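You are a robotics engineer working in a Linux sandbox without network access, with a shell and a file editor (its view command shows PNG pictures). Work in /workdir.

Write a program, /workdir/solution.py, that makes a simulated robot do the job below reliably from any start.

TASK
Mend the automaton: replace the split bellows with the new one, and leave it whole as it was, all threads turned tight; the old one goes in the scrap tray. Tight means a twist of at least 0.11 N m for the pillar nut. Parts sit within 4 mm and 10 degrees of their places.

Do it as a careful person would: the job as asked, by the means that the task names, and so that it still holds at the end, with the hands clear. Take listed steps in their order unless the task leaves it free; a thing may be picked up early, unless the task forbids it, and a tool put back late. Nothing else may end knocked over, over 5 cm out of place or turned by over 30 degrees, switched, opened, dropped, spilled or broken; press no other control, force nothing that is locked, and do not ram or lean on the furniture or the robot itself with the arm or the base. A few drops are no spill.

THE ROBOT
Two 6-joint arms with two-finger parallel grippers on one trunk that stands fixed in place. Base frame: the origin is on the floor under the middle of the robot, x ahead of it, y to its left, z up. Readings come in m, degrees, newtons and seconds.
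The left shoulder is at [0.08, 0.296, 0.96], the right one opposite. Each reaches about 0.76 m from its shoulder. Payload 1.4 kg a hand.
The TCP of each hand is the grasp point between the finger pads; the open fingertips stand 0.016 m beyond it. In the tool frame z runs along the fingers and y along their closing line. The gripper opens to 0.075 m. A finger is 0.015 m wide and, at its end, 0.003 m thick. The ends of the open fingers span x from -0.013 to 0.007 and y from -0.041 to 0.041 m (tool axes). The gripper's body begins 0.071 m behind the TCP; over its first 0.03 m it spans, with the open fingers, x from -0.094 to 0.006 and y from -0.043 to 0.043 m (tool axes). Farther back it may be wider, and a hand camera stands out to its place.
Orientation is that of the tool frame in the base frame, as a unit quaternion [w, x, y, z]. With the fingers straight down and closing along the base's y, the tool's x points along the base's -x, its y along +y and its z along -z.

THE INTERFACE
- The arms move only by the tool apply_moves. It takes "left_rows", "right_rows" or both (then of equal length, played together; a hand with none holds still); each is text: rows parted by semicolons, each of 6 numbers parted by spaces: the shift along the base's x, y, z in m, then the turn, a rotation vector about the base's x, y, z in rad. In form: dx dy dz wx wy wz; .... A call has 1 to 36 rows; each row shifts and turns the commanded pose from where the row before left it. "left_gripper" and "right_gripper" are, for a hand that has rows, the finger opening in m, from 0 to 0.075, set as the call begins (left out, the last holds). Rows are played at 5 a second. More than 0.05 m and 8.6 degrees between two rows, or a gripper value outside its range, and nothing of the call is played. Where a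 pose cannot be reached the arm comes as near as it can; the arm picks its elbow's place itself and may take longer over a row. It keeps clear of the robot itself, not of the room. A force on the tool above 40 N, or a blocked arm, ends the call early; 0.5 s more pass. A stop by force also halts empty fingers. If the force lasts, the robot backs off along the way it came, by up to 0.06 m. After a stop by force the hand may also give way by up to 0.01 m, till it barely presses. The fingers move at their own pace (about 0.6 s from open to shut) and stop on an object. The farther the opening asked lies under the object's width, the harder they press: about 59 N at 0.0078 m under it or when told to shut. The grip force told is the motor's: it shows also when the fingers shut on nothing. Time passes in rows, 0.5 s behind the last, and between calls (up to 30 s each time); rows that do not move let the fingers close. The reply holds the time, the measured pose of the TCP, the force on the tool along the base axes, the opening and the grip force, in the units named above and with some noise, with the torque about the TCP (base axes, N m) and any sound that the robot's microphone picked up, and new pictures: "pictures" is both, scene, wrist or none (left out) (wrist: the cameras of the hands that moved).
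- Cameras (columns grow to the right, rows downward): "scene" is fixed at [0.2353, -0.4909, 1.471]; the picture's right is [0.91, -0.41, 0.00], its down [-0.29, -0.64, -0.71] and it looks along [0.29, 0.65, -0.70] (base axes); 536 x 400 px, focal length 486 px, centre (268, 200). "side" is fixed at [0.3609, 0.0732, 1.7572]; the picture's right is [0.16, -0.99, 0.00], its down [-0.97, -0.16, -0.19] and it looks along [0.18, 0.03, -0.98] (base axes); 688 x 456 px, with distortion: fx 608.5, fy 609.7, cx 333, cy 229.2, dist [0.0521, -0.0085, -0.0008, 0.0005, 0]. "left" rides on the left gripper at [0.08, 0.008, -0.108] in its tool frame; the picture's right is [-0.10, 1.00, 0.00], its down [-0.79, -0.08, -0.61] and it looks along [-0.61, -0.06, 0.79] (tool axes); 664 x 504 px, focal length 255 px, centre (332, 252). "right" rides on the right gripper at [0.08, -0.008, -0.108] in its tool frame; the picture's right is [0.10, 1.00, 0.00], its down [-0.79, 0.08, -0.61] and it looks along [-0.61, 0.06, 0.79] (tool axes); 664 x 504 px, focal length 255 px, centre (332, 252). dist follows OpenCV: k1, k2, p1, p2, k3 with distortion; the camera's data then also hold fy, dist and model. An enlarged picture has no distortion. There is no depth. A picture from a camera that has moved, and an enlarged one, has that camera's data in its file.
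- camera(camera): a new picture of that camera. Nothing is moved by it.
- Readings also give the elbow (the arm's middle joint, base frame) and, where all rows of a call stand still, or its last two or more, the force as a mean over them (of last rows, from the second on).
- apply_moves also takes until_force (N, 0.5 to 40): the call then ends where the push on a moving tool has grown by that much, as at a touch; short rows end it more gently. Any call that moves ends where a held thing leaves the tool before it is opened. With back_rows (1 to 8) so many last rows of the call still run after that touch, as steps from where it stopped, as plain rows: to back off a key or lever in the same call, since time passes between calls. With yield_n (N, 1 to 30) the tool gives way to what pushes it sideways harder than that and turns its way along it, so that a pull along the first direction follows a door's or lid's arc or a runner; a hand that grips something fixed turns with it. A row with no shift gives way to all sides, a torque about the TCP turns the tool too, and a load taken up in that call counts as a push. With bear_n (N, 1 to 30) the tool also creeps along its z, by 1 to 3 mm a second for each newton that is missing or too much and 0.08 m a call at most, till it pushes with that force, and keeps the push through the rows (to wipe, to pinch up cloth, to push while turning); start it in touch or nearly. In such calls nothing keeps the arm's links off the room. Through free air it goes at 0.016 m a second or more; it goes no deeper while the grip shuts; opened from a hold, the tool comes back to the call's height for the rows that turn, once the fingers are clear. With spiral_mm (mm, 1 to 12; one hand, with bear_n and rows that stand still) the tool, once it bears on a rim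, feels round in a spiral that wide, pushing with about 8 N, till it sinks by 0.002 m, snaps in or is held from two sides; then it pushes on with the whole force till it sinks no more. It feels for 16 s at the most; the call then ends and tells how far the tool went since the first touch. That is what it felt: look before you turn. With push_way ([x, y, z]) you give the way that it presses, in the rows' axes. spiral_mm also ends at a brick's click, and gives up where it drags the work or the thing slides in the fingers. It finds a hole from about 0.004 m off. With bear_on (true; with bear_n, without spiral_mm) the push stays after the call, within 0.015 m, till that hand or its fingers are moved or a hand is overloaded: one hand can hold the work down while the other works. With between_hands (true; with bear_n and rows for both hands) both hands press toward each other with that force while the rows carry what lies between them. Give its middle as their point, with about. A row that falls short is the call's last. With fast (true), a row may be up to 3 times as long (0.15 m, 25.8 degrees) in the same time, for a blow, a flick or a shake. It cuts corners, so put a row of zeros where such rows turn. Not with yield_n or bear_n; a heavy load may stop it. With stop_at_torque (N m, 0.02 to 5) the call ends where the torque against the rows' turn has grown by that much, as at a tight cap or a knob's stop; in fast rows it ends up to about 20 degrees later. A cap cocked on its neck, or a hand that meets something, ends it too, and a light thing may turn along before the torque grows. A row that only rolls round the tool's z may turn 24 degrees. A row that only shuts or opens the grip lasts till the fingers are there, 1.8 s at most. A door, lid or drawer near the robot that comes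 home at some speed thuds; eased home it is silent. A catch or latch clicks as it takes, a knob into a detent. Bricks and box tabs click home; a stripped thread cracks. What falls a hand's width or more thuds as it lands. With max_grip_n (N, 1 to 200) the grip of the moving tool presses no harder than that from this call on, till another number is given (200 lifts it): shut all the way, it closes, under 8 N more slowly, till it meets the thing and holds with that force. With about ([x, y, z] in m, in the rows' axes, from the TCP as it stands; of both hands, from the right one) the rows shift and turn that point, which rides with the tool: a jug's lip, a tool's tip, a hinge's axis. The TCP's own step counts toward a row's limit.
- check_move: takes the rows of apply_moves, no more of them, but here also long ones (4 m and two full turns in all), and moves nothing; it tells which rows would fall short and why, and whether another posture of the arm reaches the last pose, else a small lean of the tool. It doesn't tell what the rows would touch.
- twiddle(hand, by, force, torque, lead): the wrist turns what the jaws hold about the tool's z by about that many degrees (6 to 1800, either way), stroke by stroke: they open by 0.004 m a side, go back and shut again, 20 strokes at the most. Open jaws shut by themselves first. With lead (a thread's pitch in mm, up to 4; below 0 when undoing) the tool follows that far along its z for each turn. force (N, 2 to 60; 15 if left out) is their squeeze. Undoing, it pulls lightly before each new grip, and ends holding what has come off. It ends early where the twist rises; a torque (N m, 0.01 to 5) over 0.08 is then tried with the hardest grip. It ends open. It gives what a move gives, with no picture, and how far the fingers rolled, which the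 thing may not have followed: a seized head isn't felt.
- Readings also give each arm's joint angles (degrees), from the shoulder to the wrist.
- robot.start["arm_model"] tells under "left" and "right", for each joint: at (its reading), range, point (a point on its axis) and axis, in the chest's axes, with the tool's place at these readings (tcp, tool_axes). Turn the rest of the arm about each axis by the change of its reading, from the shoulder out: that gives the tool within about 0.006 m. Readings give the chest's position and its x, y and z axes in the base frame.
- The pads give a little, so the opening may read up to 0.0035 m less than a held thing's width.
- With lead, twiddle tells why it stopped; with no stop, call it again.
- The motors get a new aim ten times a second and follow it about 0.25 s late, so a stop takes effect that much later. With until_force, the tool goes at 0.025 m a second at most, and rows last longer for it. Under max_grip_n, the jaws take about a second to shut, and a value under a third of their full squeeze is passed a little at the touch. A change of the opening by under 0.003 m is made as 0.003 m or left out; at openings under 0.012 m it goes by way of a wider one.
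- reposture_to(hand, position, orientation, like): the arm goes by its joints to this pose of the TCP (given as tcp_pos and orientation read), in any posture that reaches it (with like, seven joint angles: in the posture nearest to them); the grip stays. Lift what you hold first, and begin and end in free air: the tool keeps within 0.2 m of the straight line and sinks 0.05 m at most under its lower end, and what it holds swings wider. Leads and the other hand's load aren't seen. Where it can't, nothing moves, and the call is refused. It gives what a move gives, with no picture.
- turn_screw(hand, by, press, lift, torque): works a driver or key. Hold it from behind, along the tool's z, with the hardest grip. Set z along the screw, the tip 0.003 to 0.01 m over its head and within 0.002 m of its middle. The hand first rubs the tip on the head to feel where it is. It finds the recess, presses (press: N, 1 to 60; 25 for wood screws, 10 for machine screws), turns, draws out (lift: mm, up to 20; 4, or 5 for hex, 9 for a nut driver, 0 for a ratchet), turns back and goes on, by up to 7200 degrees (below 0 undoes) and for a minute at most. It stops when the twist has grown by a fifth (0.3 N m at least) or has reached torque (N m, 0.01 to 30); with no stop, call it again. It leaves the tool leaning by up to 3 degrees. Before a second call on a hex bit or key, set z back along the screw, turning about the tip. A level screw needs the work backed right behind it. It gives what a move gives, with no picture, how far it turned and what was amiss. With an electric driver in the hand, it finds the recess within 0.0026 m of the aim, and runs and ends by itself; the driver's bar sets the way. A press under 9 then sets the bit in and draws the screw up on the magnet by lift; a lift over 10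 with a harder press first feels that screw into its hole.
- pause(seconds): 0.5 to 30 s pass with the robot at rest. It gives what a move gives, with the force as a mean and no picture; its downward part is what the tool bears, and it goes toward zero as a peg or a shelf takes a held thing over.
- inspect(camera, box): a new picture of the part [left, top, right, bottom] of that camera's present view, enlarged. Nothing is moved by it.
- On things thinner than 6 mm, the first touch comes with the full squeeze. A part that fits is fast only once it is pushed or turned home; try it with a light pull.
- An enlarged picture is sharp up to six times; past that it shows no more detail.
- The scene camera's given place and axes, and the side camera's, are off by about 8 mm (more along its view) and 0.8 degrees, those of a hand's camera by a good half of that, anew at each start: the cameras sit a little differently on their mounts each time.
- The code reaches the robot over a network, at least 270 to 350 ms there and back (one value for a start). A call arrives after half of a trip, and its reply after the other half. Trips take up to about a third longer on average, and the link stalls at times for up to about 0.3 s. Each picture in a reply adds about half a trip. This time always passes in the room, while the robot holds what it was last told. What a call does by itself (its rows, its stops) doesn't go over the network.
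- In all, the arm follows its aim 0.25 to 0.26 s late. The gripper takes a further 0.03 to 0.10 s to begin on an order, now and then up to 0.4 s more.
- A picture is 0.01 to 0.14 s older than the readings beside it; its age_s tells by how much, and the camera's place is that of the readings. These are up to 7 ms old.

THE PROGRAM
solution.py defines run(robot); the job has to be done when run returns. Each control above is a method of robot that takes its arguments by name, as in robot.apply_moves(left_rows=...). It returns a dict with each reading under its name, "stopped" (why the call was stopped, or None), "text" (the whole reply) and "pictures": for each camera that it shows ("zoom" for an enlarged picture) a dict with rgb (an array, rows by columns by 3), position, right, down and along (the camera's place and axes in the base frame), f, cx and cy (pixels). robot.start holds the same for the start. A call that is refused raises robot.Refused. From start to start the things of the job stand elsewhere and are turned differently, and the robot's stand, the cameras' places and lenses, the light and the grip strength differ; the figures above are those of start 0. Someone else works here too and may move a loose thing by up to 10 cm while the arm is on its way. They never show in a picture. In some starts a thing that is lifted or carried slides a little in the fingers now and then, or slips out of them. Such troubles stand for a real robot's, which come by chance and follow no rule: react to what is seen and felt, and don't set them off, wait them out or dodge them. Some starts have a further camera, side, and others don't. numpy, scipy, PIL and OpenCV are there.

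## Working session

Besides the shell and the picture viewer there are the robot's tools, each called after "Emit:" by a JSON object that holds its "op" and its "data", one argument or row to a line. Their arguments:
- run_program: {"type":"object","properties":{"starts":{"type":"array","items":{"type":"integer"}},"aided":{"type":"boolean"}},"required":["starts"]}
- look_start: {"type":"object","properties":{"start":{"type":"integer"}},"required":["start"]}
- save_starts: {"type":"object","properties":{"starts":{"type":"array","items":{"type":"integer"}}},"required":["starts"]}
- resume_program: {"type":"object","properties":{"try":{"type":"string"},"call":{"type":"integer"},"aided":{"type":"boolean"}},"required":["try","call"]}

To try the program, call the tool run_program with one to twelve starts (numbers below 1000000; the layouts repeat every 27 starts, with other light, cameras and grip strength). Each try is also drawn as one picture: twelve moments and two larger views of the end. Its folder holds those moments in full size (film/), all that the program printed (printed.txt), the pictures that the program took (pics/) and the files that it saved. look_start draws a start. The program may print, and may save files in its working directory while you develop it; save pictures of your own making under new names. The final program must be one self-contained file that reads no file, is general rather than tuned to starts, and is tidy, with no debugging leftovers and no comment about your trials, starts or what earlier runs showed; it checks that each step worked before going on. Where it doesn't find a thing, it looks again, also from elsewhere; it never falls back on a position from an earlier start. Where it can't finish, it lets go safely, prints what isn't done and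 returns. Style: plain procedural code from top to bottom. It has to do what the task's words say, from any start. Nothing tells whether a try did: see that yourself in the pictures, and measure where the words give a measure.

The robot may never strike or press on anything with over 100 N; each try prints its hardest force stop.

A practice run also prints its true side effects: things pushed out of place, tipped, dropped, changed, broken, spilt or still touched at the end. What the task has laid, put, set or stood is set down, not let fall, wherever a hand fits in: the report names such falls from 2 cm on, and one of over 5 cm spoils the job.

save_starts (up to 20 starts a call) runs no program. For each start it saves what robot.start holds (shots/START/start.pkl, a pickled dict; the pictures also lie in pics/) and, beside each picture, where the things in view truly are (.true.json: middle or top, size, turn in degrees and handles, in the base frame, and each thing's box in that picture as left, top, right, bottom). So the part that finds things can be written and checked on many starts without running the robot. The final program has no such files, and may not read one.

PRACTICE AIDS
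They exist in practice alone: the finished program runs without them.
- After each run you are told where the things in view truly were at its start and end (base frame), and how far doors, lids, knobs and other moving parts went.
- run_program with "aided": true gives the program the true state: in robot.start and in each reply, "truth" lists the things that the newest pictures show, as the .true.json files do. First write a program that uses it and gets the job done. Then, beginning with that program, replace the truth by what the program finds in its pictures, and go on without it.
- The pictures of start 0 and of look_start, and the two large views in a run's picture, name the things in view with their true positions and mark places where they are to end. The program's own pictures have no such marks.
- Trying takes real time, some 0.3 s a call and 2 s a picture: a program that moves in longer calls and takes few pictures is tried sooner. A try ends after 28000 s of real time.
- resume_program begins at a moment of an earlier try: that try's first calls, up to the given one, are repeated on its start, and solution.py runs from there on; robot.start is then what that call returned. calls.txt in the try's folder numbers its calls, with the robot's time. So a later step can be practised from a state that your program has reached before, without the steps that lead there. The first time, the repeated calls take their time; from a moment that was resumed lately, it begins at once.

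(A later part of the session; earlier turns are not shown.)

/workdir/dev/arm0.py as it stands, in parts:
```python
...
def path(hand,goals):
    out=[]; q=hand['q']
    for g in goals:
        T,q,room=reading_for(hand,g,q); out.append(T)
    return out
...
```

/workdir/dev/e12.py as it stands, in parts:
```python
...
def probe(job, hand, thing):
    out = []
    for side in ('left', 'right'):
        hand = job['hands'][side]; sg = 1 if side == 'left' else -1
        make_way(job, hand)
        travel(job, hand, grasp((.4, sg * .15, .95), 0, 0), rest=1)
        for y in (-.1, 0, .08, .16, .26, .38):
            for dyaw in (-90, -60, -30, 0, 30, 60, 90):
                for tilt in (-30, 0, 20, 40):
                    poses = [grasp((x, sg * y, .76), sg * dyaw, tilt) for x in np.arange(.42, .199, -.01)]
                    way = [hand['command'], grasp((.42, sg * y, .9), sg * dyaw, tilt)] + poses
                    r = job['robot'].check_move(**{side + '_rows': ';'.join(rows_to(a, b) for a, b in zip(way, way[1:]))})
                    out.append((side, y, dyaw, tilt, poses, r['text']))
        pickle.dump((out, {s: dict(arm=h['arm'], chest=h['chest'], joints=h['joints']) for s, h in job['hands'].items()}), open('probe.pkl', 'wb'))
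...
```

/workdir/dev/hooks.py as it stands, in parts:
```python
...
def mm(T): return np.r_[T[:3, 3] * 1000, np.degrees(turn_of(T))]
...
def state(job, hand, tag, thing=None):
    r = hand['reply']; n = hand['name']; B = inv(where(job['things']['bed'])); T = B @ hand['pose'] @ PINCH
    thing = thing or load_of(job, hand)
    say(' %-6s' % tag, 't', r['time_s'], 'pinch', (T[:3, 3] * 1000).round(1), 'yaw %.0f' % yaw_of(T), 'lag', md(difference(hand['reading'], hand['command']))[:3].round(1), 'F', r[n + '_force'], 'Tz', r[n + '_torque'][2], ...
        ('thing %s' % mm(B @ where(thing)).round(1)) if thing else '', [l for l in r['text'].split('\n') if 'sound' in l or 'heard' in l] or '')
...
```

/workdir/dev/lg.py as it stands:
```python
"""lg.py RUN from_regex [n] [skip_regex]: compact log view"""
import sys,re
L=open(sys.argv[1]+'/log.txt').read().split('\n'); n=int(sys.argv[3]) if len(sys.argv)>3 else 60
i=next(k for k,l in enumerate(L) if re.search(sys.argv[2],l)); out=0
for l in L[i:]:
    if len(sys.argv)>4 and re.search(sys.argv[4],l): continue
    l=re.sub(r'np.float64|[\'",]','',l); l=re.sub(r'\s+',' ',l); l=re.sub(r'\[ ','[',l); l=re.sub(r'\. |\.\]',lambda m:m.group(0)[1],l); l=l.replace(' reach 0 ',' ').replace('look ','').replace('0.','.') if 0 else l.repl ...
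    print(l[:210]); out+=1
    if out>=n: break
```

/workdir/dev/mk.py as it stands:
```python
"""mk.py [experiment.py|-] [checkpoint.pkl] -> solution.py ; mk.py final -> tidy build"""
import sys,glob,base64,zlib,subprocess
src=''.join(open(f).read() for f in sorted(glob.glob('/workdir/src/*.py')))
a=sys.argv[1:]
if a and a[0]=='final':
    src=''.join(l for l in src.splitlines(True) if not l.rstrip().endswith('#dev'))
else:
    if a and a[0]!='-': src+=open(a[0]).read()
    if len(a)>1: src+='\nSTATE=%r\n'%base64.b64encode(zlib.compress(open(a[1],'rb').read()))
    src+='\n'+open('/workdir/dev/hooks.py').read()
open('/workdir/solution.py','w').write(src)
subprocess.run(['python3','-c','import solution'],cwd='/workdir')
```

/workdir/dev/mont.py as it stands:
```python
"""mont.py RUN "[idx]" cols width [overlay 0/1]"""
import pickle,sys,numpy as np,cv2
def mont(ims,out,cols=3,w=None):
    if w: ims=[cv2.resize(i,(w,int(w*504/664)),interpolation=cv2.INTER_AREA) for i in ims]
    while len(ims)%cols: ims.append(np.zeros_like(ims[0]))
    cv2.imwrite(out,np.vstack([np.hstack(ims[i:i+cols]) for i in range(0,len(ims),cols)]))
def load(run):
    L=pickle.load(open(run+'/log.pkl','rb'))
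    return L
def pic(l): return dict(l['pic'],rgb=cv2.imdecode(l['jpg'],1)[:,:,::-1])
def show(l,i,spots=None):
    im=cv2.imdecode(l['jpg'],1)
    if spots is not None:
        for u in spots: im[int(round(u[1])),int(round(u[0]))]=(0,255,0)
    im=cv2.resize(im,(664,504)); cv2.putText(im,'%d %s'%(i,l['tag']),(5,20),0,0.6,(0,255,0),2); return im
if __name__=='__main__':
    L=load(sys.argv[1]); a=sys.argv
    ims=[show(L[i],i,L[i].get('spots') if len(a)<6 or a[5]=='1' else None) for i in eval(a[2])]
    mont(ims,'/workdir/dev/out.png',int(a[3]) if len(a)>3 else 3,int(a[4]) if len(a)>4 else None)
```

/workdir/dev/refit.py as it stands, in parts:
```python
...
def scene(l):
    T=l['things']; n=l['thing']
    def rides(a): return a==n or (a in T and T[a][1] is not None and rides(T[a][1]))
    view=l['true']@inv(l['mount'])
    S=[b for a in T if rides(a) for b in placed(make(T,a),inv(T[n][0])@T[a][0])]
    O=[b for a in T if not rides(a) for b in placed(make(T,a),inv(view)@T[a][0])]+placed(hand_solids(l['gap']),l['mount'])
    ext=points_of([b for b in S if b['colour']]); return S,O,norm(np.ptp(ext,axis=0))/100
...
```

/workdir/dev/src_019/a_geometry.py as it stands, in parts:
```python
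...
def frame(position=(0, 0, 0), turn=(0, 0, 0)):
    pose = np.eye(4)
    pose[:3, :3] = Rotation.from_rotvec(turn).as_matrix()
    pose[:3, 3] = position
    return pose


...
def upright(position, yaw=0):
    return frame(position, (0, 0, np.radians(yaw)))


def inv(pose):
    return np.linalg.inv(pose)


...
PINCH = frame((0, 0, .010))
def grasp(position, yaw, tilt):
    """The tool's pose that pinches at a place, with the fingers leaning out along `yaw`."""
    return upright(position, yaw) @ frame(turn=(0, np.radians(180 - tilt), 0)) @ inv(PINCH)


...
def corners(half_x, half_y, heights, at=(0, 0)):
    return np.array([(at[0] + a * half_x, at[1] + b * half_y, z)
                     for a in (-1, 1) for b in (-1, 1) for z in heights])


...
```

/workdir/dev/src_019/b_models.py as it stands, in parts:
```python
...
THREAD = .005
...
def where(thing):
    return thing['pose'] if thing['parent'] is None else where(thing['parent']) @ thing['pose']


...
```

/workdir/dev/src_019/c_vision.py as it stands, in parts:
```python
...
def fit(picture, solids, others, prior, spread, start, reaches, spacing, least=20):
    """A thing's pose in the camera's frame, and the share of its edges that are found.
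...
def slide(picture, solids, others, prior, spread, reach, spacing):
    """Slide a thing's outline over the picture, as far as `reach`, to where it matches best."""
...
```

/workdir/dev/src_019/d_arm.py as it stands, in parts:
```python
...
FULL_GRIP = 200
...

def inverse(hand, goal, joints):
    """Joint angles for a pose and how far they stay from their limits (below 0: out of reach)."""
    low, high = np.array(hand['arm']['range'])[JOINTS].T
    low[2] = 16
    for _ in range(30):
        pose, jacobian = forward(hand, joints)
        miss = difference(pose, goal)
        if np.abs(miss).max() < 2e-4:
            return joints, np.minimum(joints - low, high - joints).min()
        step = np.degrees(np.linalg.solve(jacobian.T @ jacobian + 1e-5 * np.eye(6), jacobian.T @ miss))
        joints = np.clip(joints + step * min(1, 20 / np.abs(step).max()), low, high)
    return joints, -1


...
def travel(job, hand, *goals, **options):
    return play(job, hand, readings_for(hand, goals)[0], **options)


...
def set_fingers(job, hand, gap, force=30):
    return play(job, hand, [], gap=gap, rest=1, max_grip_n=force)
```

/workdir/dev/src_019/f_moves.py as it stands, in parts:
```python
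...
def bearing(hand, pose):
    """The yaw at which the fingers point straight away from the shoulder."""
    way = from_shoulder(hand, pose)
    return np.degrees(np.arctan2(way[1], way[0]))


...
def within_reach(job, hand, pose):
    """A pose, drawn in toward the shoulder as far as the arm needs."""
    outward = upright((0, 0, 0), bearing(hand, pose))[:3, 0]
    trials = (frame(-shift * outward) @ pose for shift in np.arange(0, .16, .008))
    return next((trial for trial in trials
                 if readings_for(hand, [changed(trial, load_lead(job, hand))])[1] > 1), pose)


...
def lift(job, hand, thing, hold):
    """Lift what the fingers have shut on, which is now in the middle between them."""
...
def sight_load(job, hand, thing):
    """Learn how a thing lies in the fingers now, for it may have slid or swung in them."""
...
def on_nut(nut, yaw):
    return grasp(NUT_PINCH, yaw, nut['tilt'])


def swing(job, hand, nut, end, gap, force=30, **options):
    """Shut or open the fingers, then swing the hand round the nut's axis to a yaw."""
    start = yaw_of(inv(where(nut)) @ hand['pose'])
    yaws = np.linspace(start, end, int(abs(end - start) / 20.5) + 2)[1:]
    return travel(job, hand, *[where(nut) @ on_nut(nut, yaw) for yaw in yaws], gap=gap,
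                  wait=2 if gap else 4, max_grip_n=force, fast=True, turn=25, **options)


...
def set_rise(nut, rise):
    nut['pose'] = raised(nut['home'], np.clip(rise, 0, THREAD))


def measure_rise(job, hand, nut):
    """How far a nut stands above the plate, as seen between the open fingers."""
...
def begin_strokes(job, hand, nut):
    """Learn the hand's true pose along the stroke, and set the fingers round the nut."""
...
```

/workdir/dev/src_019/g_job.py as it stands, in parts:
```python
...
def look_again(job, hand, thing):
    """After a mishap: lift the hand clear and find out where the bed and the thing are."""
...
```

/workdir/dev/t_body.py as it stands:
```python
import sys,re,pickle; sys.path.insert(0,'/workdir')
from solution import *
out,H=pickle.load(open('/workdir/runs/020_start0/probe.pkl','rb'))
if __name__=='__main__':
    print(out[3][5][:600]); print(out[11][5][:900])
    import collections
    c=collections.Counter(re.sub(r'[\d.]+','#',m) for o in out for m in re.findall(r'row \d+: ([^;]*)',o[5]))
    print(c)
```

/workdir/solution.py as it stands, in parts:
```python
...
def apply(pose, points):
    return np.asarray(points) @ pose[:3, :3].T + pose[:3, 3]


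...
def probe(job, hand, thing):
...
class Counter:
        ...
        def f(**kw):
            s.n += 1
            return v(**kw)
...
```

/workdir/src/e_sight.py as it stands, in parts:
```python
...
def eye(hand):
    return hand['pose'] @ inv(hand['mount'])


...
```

```bash
cd /workdir && cat > dev/t_body2.py <<'E'
import sys; sys.path.insert(0,'/workdir/dev')
from t_body import *
D=[]
for side,y,dyaw,tilt,poses,text in out:
    m=re.search(r'\(row (\d+): the arm would meet the robot.s body; short by ([\d.]+)',text)
    if not m: continue
    k=int(m.group(1))-2
    if k<1: print('early',side,y,dyaw,tilt,text[:150]); continue
    P=frame((min(float(m.group(2)),.01),0,0))@poses[k]
    D.append((side,y,dyaw,tilt,P))
if __name__=='__main__':
  for side in ('left',):
    for tilt in (-30,0,20,40):
        print(side,'tilt',tilt)
        for y in (-.1,0,.08,.16,.26,.38):
            print('  y %5.2f'%y,' '.join(next(('%4.0f'%((d[4]@PINCH)[0,3]*1000) for d in D if d[:4]==(side,y,dy,tilt)),'   -') for dy in (-90,-60,-30,0,30,60,90)))
E
python3 dev/t_body2.py
```

```text
left tilt -30
  y -0.10    -    -    -    -    -  204    -
  y  0.00    -    -    -    -    -  204    -
  y  0.08    -    -    -    -    -  204    -
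  y  0.16    -    -    -    -    -  204  227
  y  0.26  227    -    -    -    -  204  227
  y  0.38  227  205    -    -    -    -  227
left tilt 0
  y -0.10    -    -    -    -    -    -    -
  y  0.00    -    -    -    -    -  219    -
  y  0.08  227  220    -    -    -  220    -
  y  0.16  227  220    -    -    -  219    -
  y  0.26  227  220    -    -    -  219  227
  y  0.38  227  220    -    -    -  219  227
left tilt 20
  y -0.10    -  234  286    -    -    -    -
  y  0.00  227  234  287  305  295    -    -
  y  0.08  227  234  287  305  295  250    -
  y  0.16  227  234  287  305  295  250    -
  y  0.26  227  234  287  305  295  250  227
  y  0.38    -  234  260  305  295  250  227
left tilt 40
  y -0.10  228  247  307  328    -    -    -
  y  0.00  228  247  307  328  315    -    -
  y  0.08  228  247  307  328  315    -    -
  y  0.16  228  247  307  328  315  264    -
  y  0.26  228  247  307  328  315  264    -
  y  0.38    -  244  255  328  315  264  228
```

```bash
cd /workdir && python3 - <<'E'
s=open('dev/e12.py').read()
s=s.replace("for side in ('left', 'right'):","for side in ('left',):")
s=s.replace("for y in (-.1, 0, .08, .16, .26, .38):","for y in (0, .15, .33, .5):").replace("for dyaw in (-90, -60, -30, 0, 30, 60, 90):","for dyaw in (.76, .8, .84, .88, .92, .96, 1., 1.04):").replace("for tilt in (-30, 0, 20, 40):","for tilt in (10, 25, 40):")
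s=s.replace("grasp((x, sg * y, .76), sg * dyaw, tilt)","grasp((x, sg * y, dyaw), 0, tilt)").replace("grasp((.42, sg * y, .9), sg * dyaw, tilt)","grasp((.42, sg * y, .9), 0, tilt)")
open('dev/e12b.py','w').write(s)
E
python3 dev/mk.py dev/e12b.py
```

```text
(no output)
```

Emit:
{"op": "run_program", "data": {
  "starts": [0],
  "aided": true
}}

```text
start 0: the program ran to its end; ended at 46 s after 101 calls; force stops 0; side effects: none; picture: runs/021_start0/film.png
truly, at the start (base frame, m): great wheel middle [0.538, 0.17, 0.772], turned -90.0 degrees; song pinion middle [0.519, 0.138, 0.774], turned -90.0 degrees; new bellows middle [0.635, 0.173, 0.765], turned 129.0 degrees; top plate middle [0.53, 0.14, 0.809], turned -90.0 degrees; pillar nut middle [0.53, 0.202, 0.811], turned -90.0 degrees; pillar nut middle [0.53, 0.078, 0.811], turned -90.0 degrees; clockwork finch middle [0.531, 0.152, 0.837], turned -90.0 degrees; split bellows middle [0.53, 0.104, 0.789], turned -90.0 degrees; scrap top [0.476, -0.131, 0.744], turned -54.0 degrees; scrap tray middle [0.476, -0.131, 0.751], turned -54.0 degrees; movement bed middle [0.53, 0.14, 0.779], turned -90.0 degrees; finch rest middle [0.554, 0.423, 0.749], turned -87.0 degrees
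truly, at the end (base frame, m): great wheel middle [0.538, 0.17, 0.772], turned -90.0 degrees; song pinion middle [0.519, 0.138, 0.774], turned -90.0 degrees; new bellows middle [0.635, 0.173, 0.765], turned 129.0 degrees; top plate middle [0.53, 0.14, 0.809], turned -90.0 degrees; pillar nut middle [0.53, 0.202, 0.811], turned -90.0 degrees; pillar nut middle [0.53, 0.078, 0.811], turned -90.0 degrees; clockwork finch middle [0.531, 0.152, 0.837], turned -90.0 degrees; split bellows middle [0.53, 0.104, 0.789], turned -90.0 degrees; scrap top [0.476, -0.131, 0.744], turned -54.0 degrees; finch rest middle [0.554, 0.423, 0.749], turned -87.0 degrees; scrap tray middle [0.476, -0.131, 0.751], turned -54.0 degrees; movement bed middle [0.53, 0.14, 0.779], turned -90.0 degrees
The bellows is changed and both nuts are tight.
```

```bash
cd /workdir && python3 - <<'E'
import sys,re,pickle; sys.path.insert(0,'/workdir')
from solution import *
out,H=pickle.load(open('/workdir/runs/021_start0/probe.pkl','rb'))
for tilt in (10,25,40):
  print('tilt',tilt)
  for y in (0,.15,.33,.5):
    row=[]
    for side,yy,z,t,poses,text in out:
        if (yy,t)!=(y,tilt): continue
        m=re.search(r'\(row (\d+): ([^;]*); short by ([\d.]+)',text)
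        if not m: row.append('      -      '); continue
        k=max(0,int(m.group(1))-2); P=frame((min(float(m.group(3)),.01),0,0))@poses[k]; c=apply(P,(.083,0,-.114))
        row.append('%s%3.0f(%3.0f,%4.0f)'%('B' if 'body' in m.group(2) else 'j',(P@PINCH)[0,3]*1000,c[0]*1000,c[2]*1000))
    print(' y',y,' '.join(row))
E
```

```text
tilt 10
 y 0 B270(167, 868)       -             -             -             -       j426(323,1068) j430(327,1108) j430(327,1148)
 y 0.15 B270(167, 868)       -             -             -             -             -             -       j430(327,1148)
 y 0.33 B270(167, 868) B220(117, 908) B240(137, 948) B230(127, 988)       -             -             -       j204(101,1148)
 y 0.5       -             -             -             -             -             -             -       j430(327,1148)
tilt 25
 y 0 B310(182, 837)       -             -             -             -             -             -       j425(297,1117)
 y 0.15 B310(182, 837)       -             -             -             -             -             -             -      
 y 0.33 B310(182, 837) B250(122, 877) B257(129, 917) B269(141, 957) B248(120, 997)       -             -             -      
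 y 0.5       -             -             -             -             -             -             -             -      
tilt 40
 y 0 B328(185, 802) B327(184, 842)       -             -             -             -             -             -      
 y 0.15 B328(185, 802) B327(184, 842)       -             -             -             -             -             -      
 y 0.33 B328(185, 802) B327(184, 842) B267(124, 882) B279(136, 922) B285(142, 962) B259(116,1002)       -             -      
 y 0.5       -             -             -             -             -             -             -             -      
```

```bash
cd /workdir && python3 - <<'E'
p='src/d_arm.py'; s=open(p).read()
s=s.replace('''def inverse(hand, goal, joints):
    """Joint angles for a pose and how far they stay from their limits (below 0: out of reach)."""
''','''def meets_trunk(pose):
    """Whether the gripper's body or its camera comes too near the trunk or the stand under it."""
    x, _, z = apply(pose, np.vstack([corners(.006, .043, (-.1, -.07)), (.083, 0, -.114)])).T
    return (x < np.where(z < .885, .195, .15)).any()


def inverse(hand, goal, joints):
    """Joint angles for a pose and how far they stay from their limits (below 0: out of reach)."""
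''')
s=s.replace("return joints, np.minimum(joints - low, high - joints).min()","return joints, -1 if meets_trunk(goal) else np.minimum(joints - low, high - joints).min()")
open(p,'w').write(s)
p='src/f_moves.py'; s=open(p).read()
s=s.replace('''    """A pose, drawn in toward the shoulder as far as the arm needs."""
    outward = upright((0, 0, 0), bearing(hand, pose))[:3, 0]
    trials = (frame(-shift * outward) @ pose for shift in np.arange(0, .16, .008))
''','''    """A pose, drawn in toward the shoulder or pushed away from the trunk as far as the arm needs."""
    ways = (-upright((0, 0, 0), bearing(hand, pose))[:3, 0], np.array([1, 0, 0]))
    trials = (frame(shift * way) @ pose for shift in np.arange(0, .16, .008) for way in ways)
''')
open(p,'w').write(s)
E
awk '$2>255 && $2<275' runs/019_start28/calls.txt
cat > dev/e13.py <<'E'
def on_restore(job):
    set_rise(job['things']['left nut'], THREAD)
def trial(job, hand, nut):
    look_again(job, hand, nut)
    begin_strokes(job, hand, nut)
    start, end = nut['ends']
    def stroke(a, b, force):
        swing(job, hand, nut, a, nut['opening']); set_fingers(job, hand, 0, force)
        for yaw in np.linspace(a, b, 9)[1:]:
            travel(job, hand, where(nut) @ on_nut(nut, yaw), rest=2, turn=15); state(job, hand, 'turn', nut)
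        measure_rise(job, hand, nut)
    if VARIANT == 0:
        swing(job, hand, nut, nut['view'], nut['opening']); set_fingers(job, hand, 0, FULL_GRIP)
        lift(job, hand, nut, on_nut(nut, nut['view'])); sight_load(job, hand, nut)
    else:
        stroke(start, start + 50, 15); stroke(end, start, 15); stroke(start, end, 15); stroke(start, end, 15)
        swing(job, hand, nut, nut['view'], nut['opening']); set_fingers(job, hand, 0, FULL_GRIP)
        lift(job, hand, nut, on_nut(nut, nut['view'])); sight_load(job, hand, nut)
def clear_hand(job, hand): pass
ONLY = (('left', trial, 'left nut', 'x'),)
ATTEMPTS = 1
VARIANT = 0
E
python3 dev/mk.py dev/e13.py runs/019_start28/ck_0.pkl
```

```text
114 257.3 s apply_moves
115 258.3 s apply_moves
116 259.9 s apply_moves
117 262.0 s apply_moves
118 263.6 s apply_moves
119 265.5 s apply_moves
120 267.0 s apply_moves
121 268.2 s apply_moves
122 269.3 s apply_moves
123 270.9 s apply_moves
124 271.2 s inspect
125 272.1 s inspect
126 273.0 s inspect
```

Emit:
{"op": "resume_program", "data": {
  "try": "019_start28",
  "call": 121,
  "aided": true
}}

```text
start 28: the program ran to its end; ended at 323 s after 31 calls; force stops 0; side effects: sb nut0 is still touched; picture: runs/022_start28/film.png
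truly, at the start (base frame, m): great wheel middle [0.438, 0.07, 0.772], turned -90.0 degrees; song pinion middle [0.419, 0.038, 0.774], turned -90.0 degrees; new bellows middle [0.566, -0.008, 0.765], turned 123.0 degrees; top plate middle [0.43, 0.04, 0.809], turned -90.0 degrees; pillar nut middle [0.43, 0.102, 0.811], turned -90.0 degrees; pillar nut middle [0.43, -0.022, 0.811], turned -90.0 degrees; clockwork finch middle [0.431, 0.052, 0.837], turned -90.0 degrees; split bellows middle [0.43, 0.004, 0.789], turned -90.0 degrees; scrap top [0.48, -0.212, 0.744], turned -68.0 degrees; movement bed middle [0.43, 0.04, 0.779], turned -90.0 degrees; finch rest middle [0.399, 0.261, 0.749], turned -116.0 degrees; scrap tray middle [0.48, -0.212, 0.751], turned -68.0 degrees
truly, at the end (base frame, m): great wheel middle [0.436, 0.07, 0.772], turned -89.0 degrees; song pinion middle [0.417, 0.038, 0.774], turned -89.0 degrees; new bellows middle [0.566, -0.008, 0.765], turned 123.0 degrees; top plate middle [0.428, 0.04, 0.809], turned -89.0 degrees; pillar nut middle [0.427, 0.101, 0.848], turned -156.0 degrees; pillar nut middle [0.429, -0.022, 0.811], turned -89.0 degrees; clockwork finch middle [0.429, 0.052, 0.837], turned -89.0 degrees; split bellows middle [0.429, 0.004, 0.789], turned -89.0 degrees; scrap top [0.48, -0.212, 0.744], turned -68.0 degrees; movement bed middle [0.428, 0.04, 0.779], turned -89.0 degrees; finch rest middle [0.399, 0.261, 0.749], turned -116.0 degrees; scrap tray middle [0.48, -0.212, 0.751], turned -68.0 degrees; automaton leaflet middle [0.75, 0.007, 0.873], turned -97.0 degrees
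The bellows is changed and both nuts are tight.
```

```bash
cd /workdir && python3 dev/lg.py runs/022_start28 "=====" 60 "bed q|go height"; sed -i 's/^VARIANT = 0/VARIANT = 1/' dev/e13.py; python3 dev/mk.py dev/e13.py runs/019_start28/ck_0.pkl
```

```text
===== trial left nut 268.2
 #2 l left nut q 1.00 reach 0.005 [-0.9 -0.9 1.2 -0.9 0.5 -0.6]
 TR [(pillar nu [0.427 0.102 0.816] -155.0 0) (pillar nu [0.429 -0.022 0.811] -89.0 0) (movement [0.428 0.04 0.779] -89.0 0)]
PLAN [49 15 -76 34]
 round t 306.0 pinch [0.1 62 81.2] yaw -0 lag [-1.1 0.3 -2.4] F [5.0 -2.4 -0.4] Tz -0.01 gap 0.0322 thing [-0 62 69.3 -0 0 -0 ] 
 lift t 317.1 pinch [0.5 61.7 88.3] yaw -0 lag [-0.5 0.3 1 ] F [-3.3 1.6 -0.4] Tz -0.02 gap 0.0224 thing [0.7 61.7 78.8 -0 0 0 ] 
 lift t 318.7 pinch [-3.2 63.7 91.8] yaw 0 lag [2.5 -1 4 ] F [0.8 -0.8 -1.1] Tz -0.01 gap 0.0224 thing [-3.1 63.7 82.3 0.3 0.6 0.1] 
 lift t 320.6 pinch [0.6 61.1 104.3] yaw -0 lag [1.7 0.1 2.5] F [2.3 -0.2 -1.3] Tz -0.01 gap 0.0224 thing [0.9 61.1 94.8 -0.2 -0.3 -0 ] 
 lift t 322.2 pinch [0.3 61.9 110.4] yaw 0 lag [1.1 0.4 3 ] F [-0.3 0.1 -1.1] Tz 0.05 gap 0.0224 thing [0.5 61.9 100.9 -0 0 0 ] 
 #11 l left nut q 0.99 reach 0.002 [-1.2 0.2 0.8 -0.3 -0.1 -0.1]
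 TR [(pillar nu [0.427 0.101 0.848] -156.0 0) (pillar nu [0.429 -0.022 0.811] -89.0 0) (movement [0.428 0.04 0.779] -89.0 0)]
END wall 67
```

```bash
cd /workdir
cat dev/drops.py | head -30; python3 dev/drops.py 019 | cut -c1-150
```

```text
"""drops.py RUNPREFIX: what became of each fake drop"""
import sys,glob,re,pickle,numpy as np
TRUE = {'left nut': 'pillar nut', 'right nut': 'pillar nut', 'plate': 'top plate', 'old bellows': 'split bellows', 'new bellows': 'new bellows'}
for d in sorted(glob.glob('/workdir/runs/%s_*'%sys.argv[1]),key=lambda d:int(d.split('start')[-1])):
    L=open(d+'/log.txt').read().split('\n'); LOG=pickle.load(open(d+'/log.pkl','rb')); print(d.split('/')[-1])
    idx=[i for i,l in enumerate(L) if l.startswith('FAKE DROP')]+[len(L)]
    for a,b in zip(idx,idx[1:]):
        m=re.match(r'FAKE DROP (.*) (\d) \[(.*)\]',L[a]); name=m[1]; at=np.array(m[3].split(),float)
        k=next((int(re.match(r' *#(\d+)',l)[1]) for l in L[a:] if re.match(r' *#\d+',l)),None)
        before=[t for e in LOG[:k] for t in (e['truth'] or []) if 'centre' in t]
        other=[e for e in LOG[k]['things'].items() if 'nut' in e[0] and e[0]!=name]; land='?'
        for e in LOG[k:k+30]:
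            T={t['name']:t for t in (e['truth'] or []) if 'centre' in t}; B=e['things']['bed'][0][:3,3]
            c=[t for t in (e['truth'] or []) if 'centre' in t and t['name']==TRUE[name]]
            if 'nut' in name: c=[t for t in c if np.linalg.norm(np.array(t['centre'][:2])-other[0][1][0][:2,3])>.015]
            if c:
                land='%s tilt %d'%(((np.array(c[0]['centre'])-np.r_[B[:2],.74])*1000).round().astype(int),c[0]['tilt'])
                if name=='plate': land+=' finch '+str([(((np.array(t['centre'])-np.r_[B[:2],.74])*1000).round().astype(int).tolist(),t['tilt']) for e in LOG[k:k+30] for t in e['truth'] if t['name']=='clockwork finch' and 'centre' in t][:1])
                break
        ev=[]
        for l in L[a+1:b]:
            if l.startswith('CHECKPOINT'): break
            w='F%s'%{'0':'u','0.71':'l','1':'r'}.get(re.findall(r'\[([^\]]*)\]',l)[-1].split()[0].rstrip('.').lstrip('-'),'?')+('D' if '-1' in l.split('[')[-1] else '') if l.startswith('FOUND') else 'T' if l.startswith('TURN') else 'LOST' if l.startswith('LOST') else '!'+' '.join(l.split()[-3:]) if l.startswith('MISHAP') and 'slipped' not in l else None
            if w and (not ev or ev[-1]!=w or w=='T'): ev.append(w)
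        print('  #%d %s k%s from %s -> %s: %s'%(k,name,m[2],at[:3].astype(int),land,' '.join(ev)))
019_start28
  #38 left nut k1 from [ -2  62 100] -> [-3 68 76] tilt 0: !can't be turned LOST
  #143 right nut k0 from [ -1 -64 102] -> [-17  68  76] tilt 0: !can't be turned
  #208 right nut k4 from [-13 -86  92] -> [-18  66  76] tilt 0: LOST
  #375 plate k5 from [-36   1  93] -> [-87  12  49] tilt 22 finch [([-93, 16, 79], 29)]: LOST
  #519 new bellows k1 from [150 -70  61] -> [138  -3  25] tilt 0: LOST
019_start30
  #50 left nut k2 from [  2  61 101] -> [-128    0   52] tilt 116: FuD T Fr T Fu
  #101 left nut k3 from [ 0 69 93] -> [ 29 195  12] tilt 90: Fr T FuD !on its way FuD !on its way FuD T !on its way LOST
  #173 right nut k4 from [  3 -86  96] -> ?: Fr !the right nut LOST
  #304 plate k4 from [-30 -28 100] -> [-92 -31   9] tilt 169 finch [([-65, -58, -729], 119)]: Fu
  #364 old bellows k5 from [ -27 -138   91] -> [ -56 -142   25] tilt 0: Fu
  #412 new bellows k0 from [139 162  38] -> [136 157  25] tilt 0: Fu
019_start31
019_start33
  #38 left nut k3 from [-6 76 96] -> [  1 175   7] tilt 180: FuD T Fr T Fu
  #90 left nut k5 from [-11  98  91] -> [-131  -16   54] tilt 105: FuD T Fr T Fu
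  #130 left nut k2 from [-5 66 99] -> [12 94 10] tilt 45: Fl T Fu
  #178 right nut k3 from [ -2 -72 101] -> [   3 -114    7] tilt 0: Fu
  #202 right nut k5 from [ -7 -93  95] -> [  13 -205    7] tilt 180: FuD T Fu
  #228 right nut k3 from [ -6 -72  99] -> [   3 -201    7] tilt 0: Fu
  #251 plate k5 from [-45   4 102] -> [-82   1  19] tilt 28 finch [([-834, 304, -730], 85)]: LOST
  #320 old bellows k4 from [  10 -100  100] -> [ -47 -218   22] tilt 90: Fr Fu
  #344 new bellows k0 from [ 46 206  34] -> [ 39 194  25] tilt 0: Fu
019_start35
  #38 left nut k4 from [-29  64 101] -> [-99  78  10] tilt 45: Fl T Fu
  #76 left nut k0 from [ -2  62 100] -> [ 5 67 76] tilt 0: !can't be turned
  #128 left nut k3 from [-17  66 122] -> [-19  73  71] tilt 0: !can't be turned FuD !on its way FuD T Fr T LOST
  #295 new bellows k2 from [ 80 140  87] -> [ 52 128  17] tilt 90: LOST
019_start37
  #38 left nut k4 from [-5 84 94] -> [-18 272  10] tilt 45: Fr T Fl !on its way Fl !on its way Fl !on its way Fl !on its way Fl !on its way Fl !on its
  #256 plate k3 from [-15  -2  99] -> [-47   2  48] tilt 59 finch [([-528, 228, -729], 118)]: !where it was LOST
  #366 old bellows k3 from [  3 -66  93] -> [-169 -319   17] tilt 90: Fr Fu
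  #426 new bellows k3 from [96 96 90] -> [105 118  17] tilt 90: Fr T Fr T Fu
019_start38
019_start40
  #38 left nut k2 from [ -2  63 100] -> [-3 65 76] tilt 0: !can't be turned
  #64 left nut k4 from [ -7  83 106] -> [-130  -14   50] tilt 105: FuD T Fr T Fu
  #117 left nut k3 from [-14  70  91] -> [-16  70  74] tilt 45: !can't be turned LOST
  #302 right nut k4 from [-30 -67  88] -> [-78  72  13] tilt 70: Fu
  #326 right nut k3 from [-20 -69  91] -> [-78  72  13] tilt 70: !can't be turned FuD !on its way FuD T Fr T Fu
  #426 right nut k5 from [-38 -85  88] -> [-78  72  13] tilt 70: Fr T !on its way LOST
019_start42
  #38 left nut k1 from [ -1  61 100] -> [-83  51   7] tilt 180: FuD T Fr T Fu
  #125 left nut k4 from [-32  60 107] -> [-114   47   12] tilt 90: Fr T Fu
  #151 left nut k3 from [-18  61 108] -> [-44  65  31] tilt 180: LOST
  #305 right nut k1 from [ -3 -60  97] -> ?: FuD T Fr T Fu
  #398 right nut k4 from [-14 -83  96] -> [-45  65  31] tilt 180: FuD !the right nut FuD T Fr T Fu
  #480 right nut k4 from [-14 -83  95] -> [-45  65  31] tilt 180: Fr !where it was Fr T Fu
  #560 plate k2 from [ 0  1 95] -> [-1  7 69] tilt 0 finch [([-1, 19, 97], 0)]: !where it was Fu
  #592 old bellows k0 from [  0 -36  53] -> [ -1 -30  53] tilt 15: LOST
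  #793 new bellows k1 from [ 58 200  57] -> [ 20 213  17] tilt 90: Fu Fr T Fr T Fu !where it was !the new bellows LOST
019_start44
  #38 left nut k2 from [ -1  62 100] -> [-126   -4   50] tilt 106: FuD T Fr T Fu
  #91 left nut k0 from [-2 61 98] -> [17 38 71] tilt 180: LOST
  #344 right nut k2 from [ -2 -61 102] -> [17 38 71] tilt 180: Fr T Fu
  #399 right nut k3 from [ -7 -69 102] -> [17 38 71] tilt 180: FuD T LOST
  #510 plate k2 from [-3  0 98] -> [ 0  4 87] tilt 0 finch [([1, 17, 115], 0)]: 
  #535 old bellows k1 from [ -1 -39  71] -> [  2 -30  53] tilt 12: Fu
  #555 new bellows k4 from [107  14  92] -> [132 -59  17] tilt 90: Fr !the new bellows Fr !the new bellows Fu Fr !the new bellows Fu Fr !the new bello
019_start45
  #38 left nut k4 from [-19  79  91] -> [-31  91   9] tilt 18: Fu !the left nut Fr !the left nut LOST
  #340 right nut k5 from [-43 -65  84] -> [-12  96  12] tilt 90: FuD T Fr T Fu
  #392 right nut k3 from [ -8 -73  96] -> [-12  96  12] tilt 90: Fl T Fu
  #430 right nut k2 from [ -2 -64  96] -> [-12  96  12] tilt 90: Fr T Fu
  #467 plate k3 from [-15   5 100] -> [-83   4   9] tilt 169 finch [([-1232, 697, -730], 85)]: Fu
  #525 old bellows k3 from [ -5 -72  90] -> [  81 -195   17] tilt 90: Fr Fu !the old bellows Fr Fu !the old bellows Fr Fu !the old bellows Fr Fu !the 
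  #614 new bellows k1 from [ 24 132  60] -> [ 14 123  25] tilt 0: Fu
019_start46
  #38 left nut k5 from [-22  88  90] -> [-13 160   7] tilt 0: Fu
  #50 left nut k0 from [ 1 63 96] -> [175 105  10] tilt 45: Fl !the left nut Fl !the left nut Fl !the left nut Fl !the left nut Fl !the left nut Fl !t
  #309 right nut k3 from [-15 -58  99] -> [175 105  10] tilt 45: Fr T Fr T Fu
  #377 right nut k3 from [ -5 -72 100] -> [175 105  10] tilt 45: Fl T Fu
  #415 right nut k4 from [-12 -85  97] -> [175 105  10] tilt 45: FuD T Fr T Fu
  #466 plate k4 from [-31   6 101] -> [-75  14  19] tilt 30 finch [([-90, 25, 43], 35)]: LOST
  #665 new bellows k4 from [ 77 152  94] -> [-58 113  17] tilt 90: Fr !the new bellows LOST
```

```bash
cd /workdir && for f in runs/01[4567]_start*/log.txt; do grep -n -B4 -A0 "MISHAP.*slipped" $f | sed -E 's/np.float64|[",]//g; s/ +/ /g' | cut -c1-150 | sed "s|^|${f:5:11} |" | head -12; done | head -70
```

```text
014_start1/ 91- lift t 487.9 pinch [ -1.3 -61.7 94.9] yaw 21 lag [ 2.1 -0.3 6.4] F [-0.9 0.0 -0.4] Tz 0.06 gap 0.0226 thing [ -0.5 -61.2 81.9 0.6 0.6 0.1] 
014_start1/ 92- lift t 489.8 pinch [ -1.2 -60.9 106.2] yaw 21 lag [ 2.5 -1.9 6.6] F [-0.1 0.4 -0.9] Tz -0.01 gap 0.0226 thing [ -0.3 -60.5 93.1 0.4 -0.2 0.1] 
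014_start1/ 93-STOP stopped in row 4 (left hand): the held thing left the tool; the commanded pose is now the measured one []
014_start1/ 94- lift t 491.8 pinch [ 0.2 -63.6 117.7] yaw 20 lag [0. 0. 0.] F [-0.3 0.1 0.1] Tz -0.02 gap 0.0 thing [ 1.2 -63.4 104.7 -0.3 -0.5 -0.3] 
014_start1/ 95:MISHAP the right nut has slipped out of the fingers
015_start16 417- #134 look l plate q 0.99 reach 0.002 [-0.2 -0.1 -0.9 -2. -0.1 0.3]
015_start16 418- TR [('top plate' [0.351 0.048 0.779] -89.0 2) ('movement ' [0.48 0.04 0.779] -90.0 0)]
015_start16 419- go height 0.065
015_start16 420-STOP stopped in row 6 (left hand): the held thing left the tool; the commanded pose is now the measured one []
015_start16 421:MISHAP the plate has slipped out of the fingers
015_start5/ 407- closed t 964.0 pinch [-126.8 -61.6 4.8] yaw -90 lag [-5.3 -0.4 -6.4] F [-0.4 0.6 3.7] Tz 0.0 gap 0.0454 thing [-129.6 -51.4 -0.7 0. 0. -0.2] 
015_start5/ 408- lift t 965.8 pinch [-126.8 -61.2 5.3] yaw -90 lag [-5.2 -0.8 1.1] F [1.6 -1.0 0.4] Tz 0.03 gap 0.0454 thing [-126.7 -51. -0.2 0.1 -0.1 -0.2] 
015_start5/ 409-STOP stopped in row 6 (left hand): the held thing left the tool; the commanded pose is now the measured one []
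015_start5/ 410- lift t 968.1 pinch [-132. -60.4 16.9] yaw -90 lag [0. 0. 0.] F [0.8 1.2 2.2] Tz -0.02 gap 0.0 thing [-132. -50.2 11.4 0.1 0.9 -0.3] 
015_start5/ 411:MISHAP the plate has slipped out of the fingers
017_start0/ 237- lift t 735.8 pinch [ 0.3 32.7 99.5] yaw 90 lag [-0.3 -2.4 13. ] F [-1.2 0.5 -1.9] Tz 0.01 gap 0.0455 thing [ 0.1 1.7 93.5 0.5 0. -0.4] 
017_start0/ 238-SPOT [-130.34 4.8 0. -0.01 0. -0.43]
017_start0/ 239- go height 0.095
017_start0/ 240-STOP stopped in row 7 (left hand): the held thing left the tool; the commanded pose is now the measured one []
017_start0/ 241:MISHAP the plate has slipped out of the fingers
017_start16 203- lift t 677.4 pinch [ -0.6 -62.1 88.6] yaw 22 lag [0.5 0.1 0.7] F [-0.4 -0.4 -0.6] Tz 0.0 gap 0.0225 thing [ 0.5 -61.6 76. 0.2 0.3 0. ] 
017_start16 204- lift t 679.3 pinch [ -2.5 -61.6 94.1] yaw 22 lag [ 2. -1. 4.5] F [-1.4 2.2 -1.8] Tz -0.02 gap 0.0225 thing [ -1.4 -61. 81.5 0.5 0.4 -0. ] 
017_start16 205-STOP stopped in row 6 (left hand): the held thing left the tool; the commanded pose is now the measured one []
017_start16 206- lift t 681.6 pinch [ 0.7 -62.7 110.3] yaw 22 lag [0. 0. 0.] F [-8.8 7.8 -1.3] Tz 0.03 gap 0.0022 thing [ 2. -62.2 97.7 -0.2 -0.3 0.1] 
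017_start16 207:MISHAP the right nut has slipped out of the fingers
017_start7/ 627- #179 look l left nut q 0.98 reach 0.002 [ 0.7 -0.2 -0.5 -0.3 -0.5 -0.3]
017_start7/ 628- TR [('pillar nu' [0.453 0.22 0.778] 129.0 0) ('pillar nu' [0.43 -0.02 0.747] 63.0 0) ('movement ' [0.53 0.09 0.779] -90.0 0)]
017_start7/ 629- go height 0.050
017_start7/ 630-STOP stopped in row 8 (left hand): the held thing left the tool; the commanded pose is now the measured one []
017_start7/ 631:MISHAP the left nut has slipped out of the fingers
017_start7/ --
017_start7/ 765- lift t 1661.8 pinch [-104.6 -105.7 15.2] yaw -50 lag [ 2.3 -3.7 5. ] F [1.6 -0.5 -2.1] Tz 0.0 gap 0.0226 thing [-105. -105.3 4. 0.6 0.9 -4.6] 
017_start7/ 766- lift t 1663.9 pinch [-101.3 -109.5 29.8] yaw -50 lag [ 2.1 -3.1 5. ] F [0.5 -1.1 -1.1] Tz -0.01 gap 0.0226 thing [-101.5 -109.2 18.6 0.1 -0.1 -4.
017_start7/ 767-STOP stopped in row 5 (left hand): the held thing left the tool; the commanded pose is now the measured one []
017_start7/ 768- lift t 1666.6 pinch [ -99.8 -111. 39.2] yaw -50 lag [0. 0. 0.] F [0.7 -0.1 -0.4] Tz 0.03 gap 0.0 thing [-100. -110.8 28. -0.5 -0.3 -4.6] 
017_start7/ 769:MISHAP the right nut has slipped out of the fingers
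```

```bash
cd /workdir && python3 dev/lg.py runs/019_start42 "FAKE DROP old" 22 | cut -c1-150; python3 - <<'E'
import sys; sys.path.insert(0,'dev')
from mont import *
L=load('runs/019_start42')
mont([show(L[i],i,L[i].get('spots')) for i in (594,595,597,598,600,601)],'dev/out.png',3,420)
E
```

```text
FAKE DROP old bellows 0 [0 -36 53 0 -0 -0]
MISHAP the old bellows has slipped out of the fingers
 TR [(split bel [0.429 0.005 0.789] -90.0 0) (movement [0.428 0.04 0.779] -90.0 0)]
===== once old bellows 2287.0
 #592 r bed q 0.85 reach 0.012 [-0.2 0.8 -0.1 -0 0 0.1]
 #593 r bed q 0.81 reach 0.005 [0.1 0.1 0.1 -0.1 0.1 0.1]
 #594 r old bellows q 0.53 reach 0.005 [1.1 4.1 1.7 10.9 -0.5 -8.1]
 #595 r old bellows q 0.57 reach 0.015 [1 4 1.4 10.6 -0 -7.7]
 go height 0.035
 #596 r bed q 0.86 reach 0.005 [0.1 -0.6 -0.4 -0.1 -0.1 0.1]
 #597 r old bellows q 0.40 reach 0.005 [1.1 -0.3 1.4 5.5 0.5 -8 ]
 #598 r old bellows q 0.42 reach 0.015 [1.2 0 1.9 6 -0.1 -8 ]
 go height 0.035
 #599 r bed q 0.81 reach 0.005 [-0.2 0.7 -1 0.3 0.1 0.3]
 #600 r old bellows q 0.46 reach 0.005 [-0.4 1.7 1 7.4 3.9 -6.6]
 #601 r old bellows q 0.48 reach 0.015 [0.2 1.5 0.3 6.9 3.7 -5.9]
 go height 0.035
 #602 r bed q 0.84 reach 0.005 [1.2 -3.5 0.1 0.3 -0.2 -0 ]
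 #603 r old bellows q 0.35 reach 0.005 [0.2 0.1 -0.4 4.8 3 -7.8]
 #604 r old bellows q 0.35 reach 0.015 [1.9 0.1 -0.8 4.9 0.8 -8.4]
 TR [(split bel [0.429 0.003 0.793] -104.0 15) (movement [0.428 0.04 0.779] -90.0 0)]
 go height 0.035
```

View /workdir/dev/out.png

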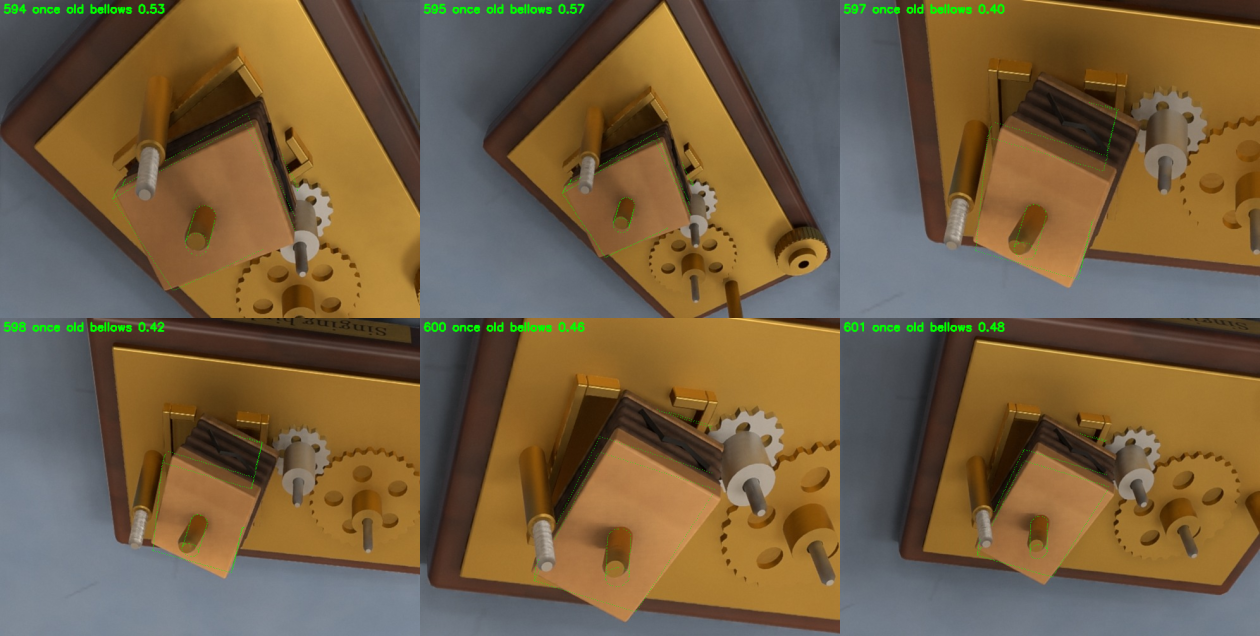

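```bash
cd /workdir && python3 dev/mk.py - && cat dev/tune.py | head -8 && cat > dev/t_askew.py <<'E'
from refit import *
import time
for run,idx in (('019_start42',(594,595,597,598,600,601,603,604)),('019_start44',range(535,541))):
  L=load('/workdir/runs/'+run)
  for i in idx:
    l=L[i]
    if l.get('thing')!='old bellows': continue
    p=pic(l); S,O,sp=scene(l); res=[]; t=time.time()
    spread=np.repeat((.008,.3),3); stages=np.array([2.2,1.4,.7,.4])*max(sp,.001)
    mid=frame((0,0,.03))
    for turn in [(0,0,0)]+[s*.25*np.eye(3)[k] for k in range(3) for s in (-1,1)]:
        prior=l['prior']@frame((0,0,.003))@mid@frame(turn=turn)@inv(mid)
        st=slide(p,S,O,prior,spread,.015,2*sp)
        pose,q=fit(p,S,O,prior,spread,st,np.r_[.005,.0035,.0035,stages],sp,80)
        res.append((q,pose))
    q,pose=max(res,key=lambda r:r[0])
    view=l['true']@inv(l['mount']); W=inv(l['things']['bed'][0])@view@pose
    print(run,i,np.round([r[0] for r in res],2),mm(W@frame((0,0,.0255))).round(1),'%.1fs'%(time.time()-t))
E
cd dev && python3 t_askew.py
```

```text
import sys; sys.path.insert(0,'/workdir/dev'); sys.path.insert(0,'/workdir')
from mont import *
from solution import *
def score(p,solids,T,others=[]):
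    P,U,N,D=expected_edges(p,solids,T,others,.0008)
    im=tones(p)*COLOUR_WEIGHT
    g=np.einsum('ijk,ik->ij',sample(im,U[:,None]+1.0*N[:,None])-sample(im,U[:,None]-1.0*N[:,None]),D/norm(D)[:,None])
    return np.clip(g,-.05,.3).mean()
019_start42 594 [0.96 0.38 0.97 0.98 0.96 0.96 0.4 ] [  0.3 -37.1  52.8  14.5  -3.1 -14. ] 4.9s
019_start42 595 [0.96 0.47 0.97 0.97 0.97 0.97 0.44] [  0.2 -37.1  53.1  15.4  -2.4 -13.8] 3.4s
019_start42 597 [0.97 0.25 0.97 0.97 0.97 0.97 0.35] [  0.4 -36.6  52.9  15.   -2.2 -13.9] 5.2s
019_start42 598 [0.98 0.6  0.98 0.98 0.98 0.98 0.98] [  0.3 -36.6  52.9  15.   -2.4 -14. ] 4.0s
019_start42 600 [0.98 0.36 0.97 0.98 0.98 0.98 0.37] [  0.5 -37.4  52.8  14.   -2.1 -14. ] 4.8s
019_start42 601 [0.97 0.44 0.97 0.98 0.98 0.97 0.98] [  0.2 -37.4  53.1  14.5  -2.6 -14. ] 3.8s
019_start42 603 [1.   0.58 1.   1.   0.44 1.   0.29] [  0.2 -36.7  52.5  14.1  -2.5 -13.9] 4.6s
019_start42 604 [0.99 0.4  0.99 0.99 0.99 0.99 0.29] [  0.2 -36.7  52.5  14.3  -2.7 -13.9] 4.1s
019_start44 537 [0.95 0.95 0.79 0.95 0.95 0.95 0.41] [  1.  -36.4  52.5 -10.8  -0.2 -12.4] 4.6s
```

```bash
cd /workdir && for a in "40 117" "35 128" "44 91" "42 151" "30 173" "28 143"; do set -- $a; echo "== $1"; python3 dev/lg.py runs/019_start$1 "#$2 " 14 "go height|bed q" | cut -c1-130 | head -7; done
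```

```text
== 40
 #119 l left nut q 0.29 reach 0.005 [-2.8 0.9 -2.7 -2.9 -3.5 -1.2]
 #120 l left nut q 0.33 reach 0.015 [-3.6 5.5 -1.9 -3.8 -1.1 -1.4]
 #122 l left nut q 0.36 reach 0.005 [-3.2 -0.1 -5.7 -1.5 6.4 -0.7]
 #123 l left nut q 0.71 reach 0.015 [-11.5 8.2 -4.2 5 -11.5 -1.1]
 #125 l left nut q 0.30 reach 0.005 [-2.4 3.9 -2.2 -0 -4.3 -0.2]
 #126 l left nut q 0.29 reach 0.015 [-2.4 7 -2.6 -5.6 -2.4 -1.1]
 #128 l left nut q 0.40 reach 0.005 [-3.4 0.2 -3.2 -3.2 -1.1 -0.1]
== 35
 #130 l left nut q 0.31 reach 0.005 [-2.8 -4.3 -4.1 3.4 3.9 0.7]
 #131 l left nut q 0.97 reach 0.015 [-18.5 4.3 -4.2 -1.1 0.6 4.3]
 TR [(pillar nu [0.405 0.158 0.811] 43.0 0) (pillar nu [0.429 0.029 0.811] -87.0 0) (movement [0.425 0.091 0.779] -87.0 0)]
PLAN [45 15 -59 51]
 round t 739.3 pinch [-0.3 61.7 76.9] yaw -0 lag [4.6 0.4 -0.4] F [-1.4 2.2 1.4] Tz -0.01 gap 0.0322 thing [-0 62 65.1 0 0 -0 ] 
 #141 l left nut q 0.24 reach 0.003 [0.2 -1.6 0.1 0.5 0 0 ]
 #142 l left nut q 0.39 reach 0.006 [0 0.1 -7.4 0 0.5 -0 ]
== 44
 #93 l left nut q 0.26 reach 0.005 [-2.4 -0.6 -2.9 -1.5 2.3 0 ]
 #94 l left nut q 0.48 reach 0.015 [-2.6 4.7 -3 -5.8 3.5 -0.4]
 #96 l left nut q 0.47 reach 0.005 [-4.2 -4 -4.2 6.3 0.8 -0.2]
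 #97 l left nut q 0.45 reach 0.015 [-3.5 -4.6 -5 2.3 1.3 0.4]
 #99 l left nut q 0.34 reach 0.005 [-2.1 0.1 -2.5 -3.2 -0.7 -1.8]
 #100 l left nut q 0.46 reach 0.015 [-3 9.3 -1.8 -10.7 1.3 3.4]
 #102 l left nut q 0.59 reach 0.005 [-2.3 0.1 -3.8 -1.6 0.7 -2.2]
== 42
 #153 l left nut q 0.33 reach 0.005 [-1.9 1.2 -3.4 -0.3 1.3 0.1]
 #154 l left nut q 0.28 reach 0.015 [-1.5 6.8 -4.1 -1.1 5.1 -1.1]
 #156 l left nut q 0.44 reach 0.005 [-4.1 -4.7 -4.2 4 0.4 0.7]
 #157 l left nut q 0.36 reach 0.015 [-3.9 -4.2 -4.4 2.8 0.9 -1.9]
 #159 l left nut q 0.32 reach 0.005 [-2.9 0.3 -1.7 -3.4 1.6 -0.7]
 #160 l left nut q 0.52 reach 0.015 [-2.8 9 -1.6 -9.9 2.5 2.7]
 #162 l left nut q 0.58 reach 0.005 [-3.1 -0.3 -3.3 -0.9 1.9 -0.1]
== 30
 #175 l right nut q 0.24 reach 0.005 [-1.9 -2 -2.5 0.7 1.5 -0.3]
 #176 l right nut q 0.23 reach 0.015 [-1.5 -8.9 -3.7 9 3.3 -1.4]
 #178 l right nut q 0.29 reach 0.005 [-3.1 6.3 -4.4 -5 0.2 0.2]
 #179 l right nut q 0.29 reach 0.015 [-3.1 6.5 -4.4 -4.2 -0.3 0.8]
 #181 l right nut q 0.08 reach 0.005 [-0.8 4.3 -3.6 -4.7 0.6 -0.8]
 #182 l right nut q 0.30 reach 0.015 [1.1 10.5 -6 -9.7 5.6 0.5]
 #184 l right nut q 0.00 reach 0.005 [-0 -0 -0 0 -0 0]
== 28
 #145 l right nut q 0.96 reach 0.005 [-0.4 0 -0.6 0.7 0.4 -0.1]
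 TR [(pillar nu [0.413 0.102 0.816] -76.0 0) (pillar nu [0.423 -0.021 0.816] -149.0 0) (movement [0.418 0.04 0.779] -85.0 0)]
PLAN [49 15 -89 21]
 round t 964.5 pinch [-0.1 -62.1 81.5] yaw 0 lag [4 3.7 -1.9] F [0.2 -1.8 0.8] Tz 0.03 gap 0.0317 thing [-0 -62 68.7 -0 0 -0 ] 
 #155 l right nut q 0.96 reach 0.003 [-0.4 -0.3 0.5 0.2 -0.4 0 ]
 rise 4.93 (thought 4.45)
 TR [(pillar nu [0.413 0.102 0.816] -76.0 0) (pillar nu [0.423 -0.021 0.816] -149.0 0) (movement [0.418 0.04 0.779] -85.0 0)]
```

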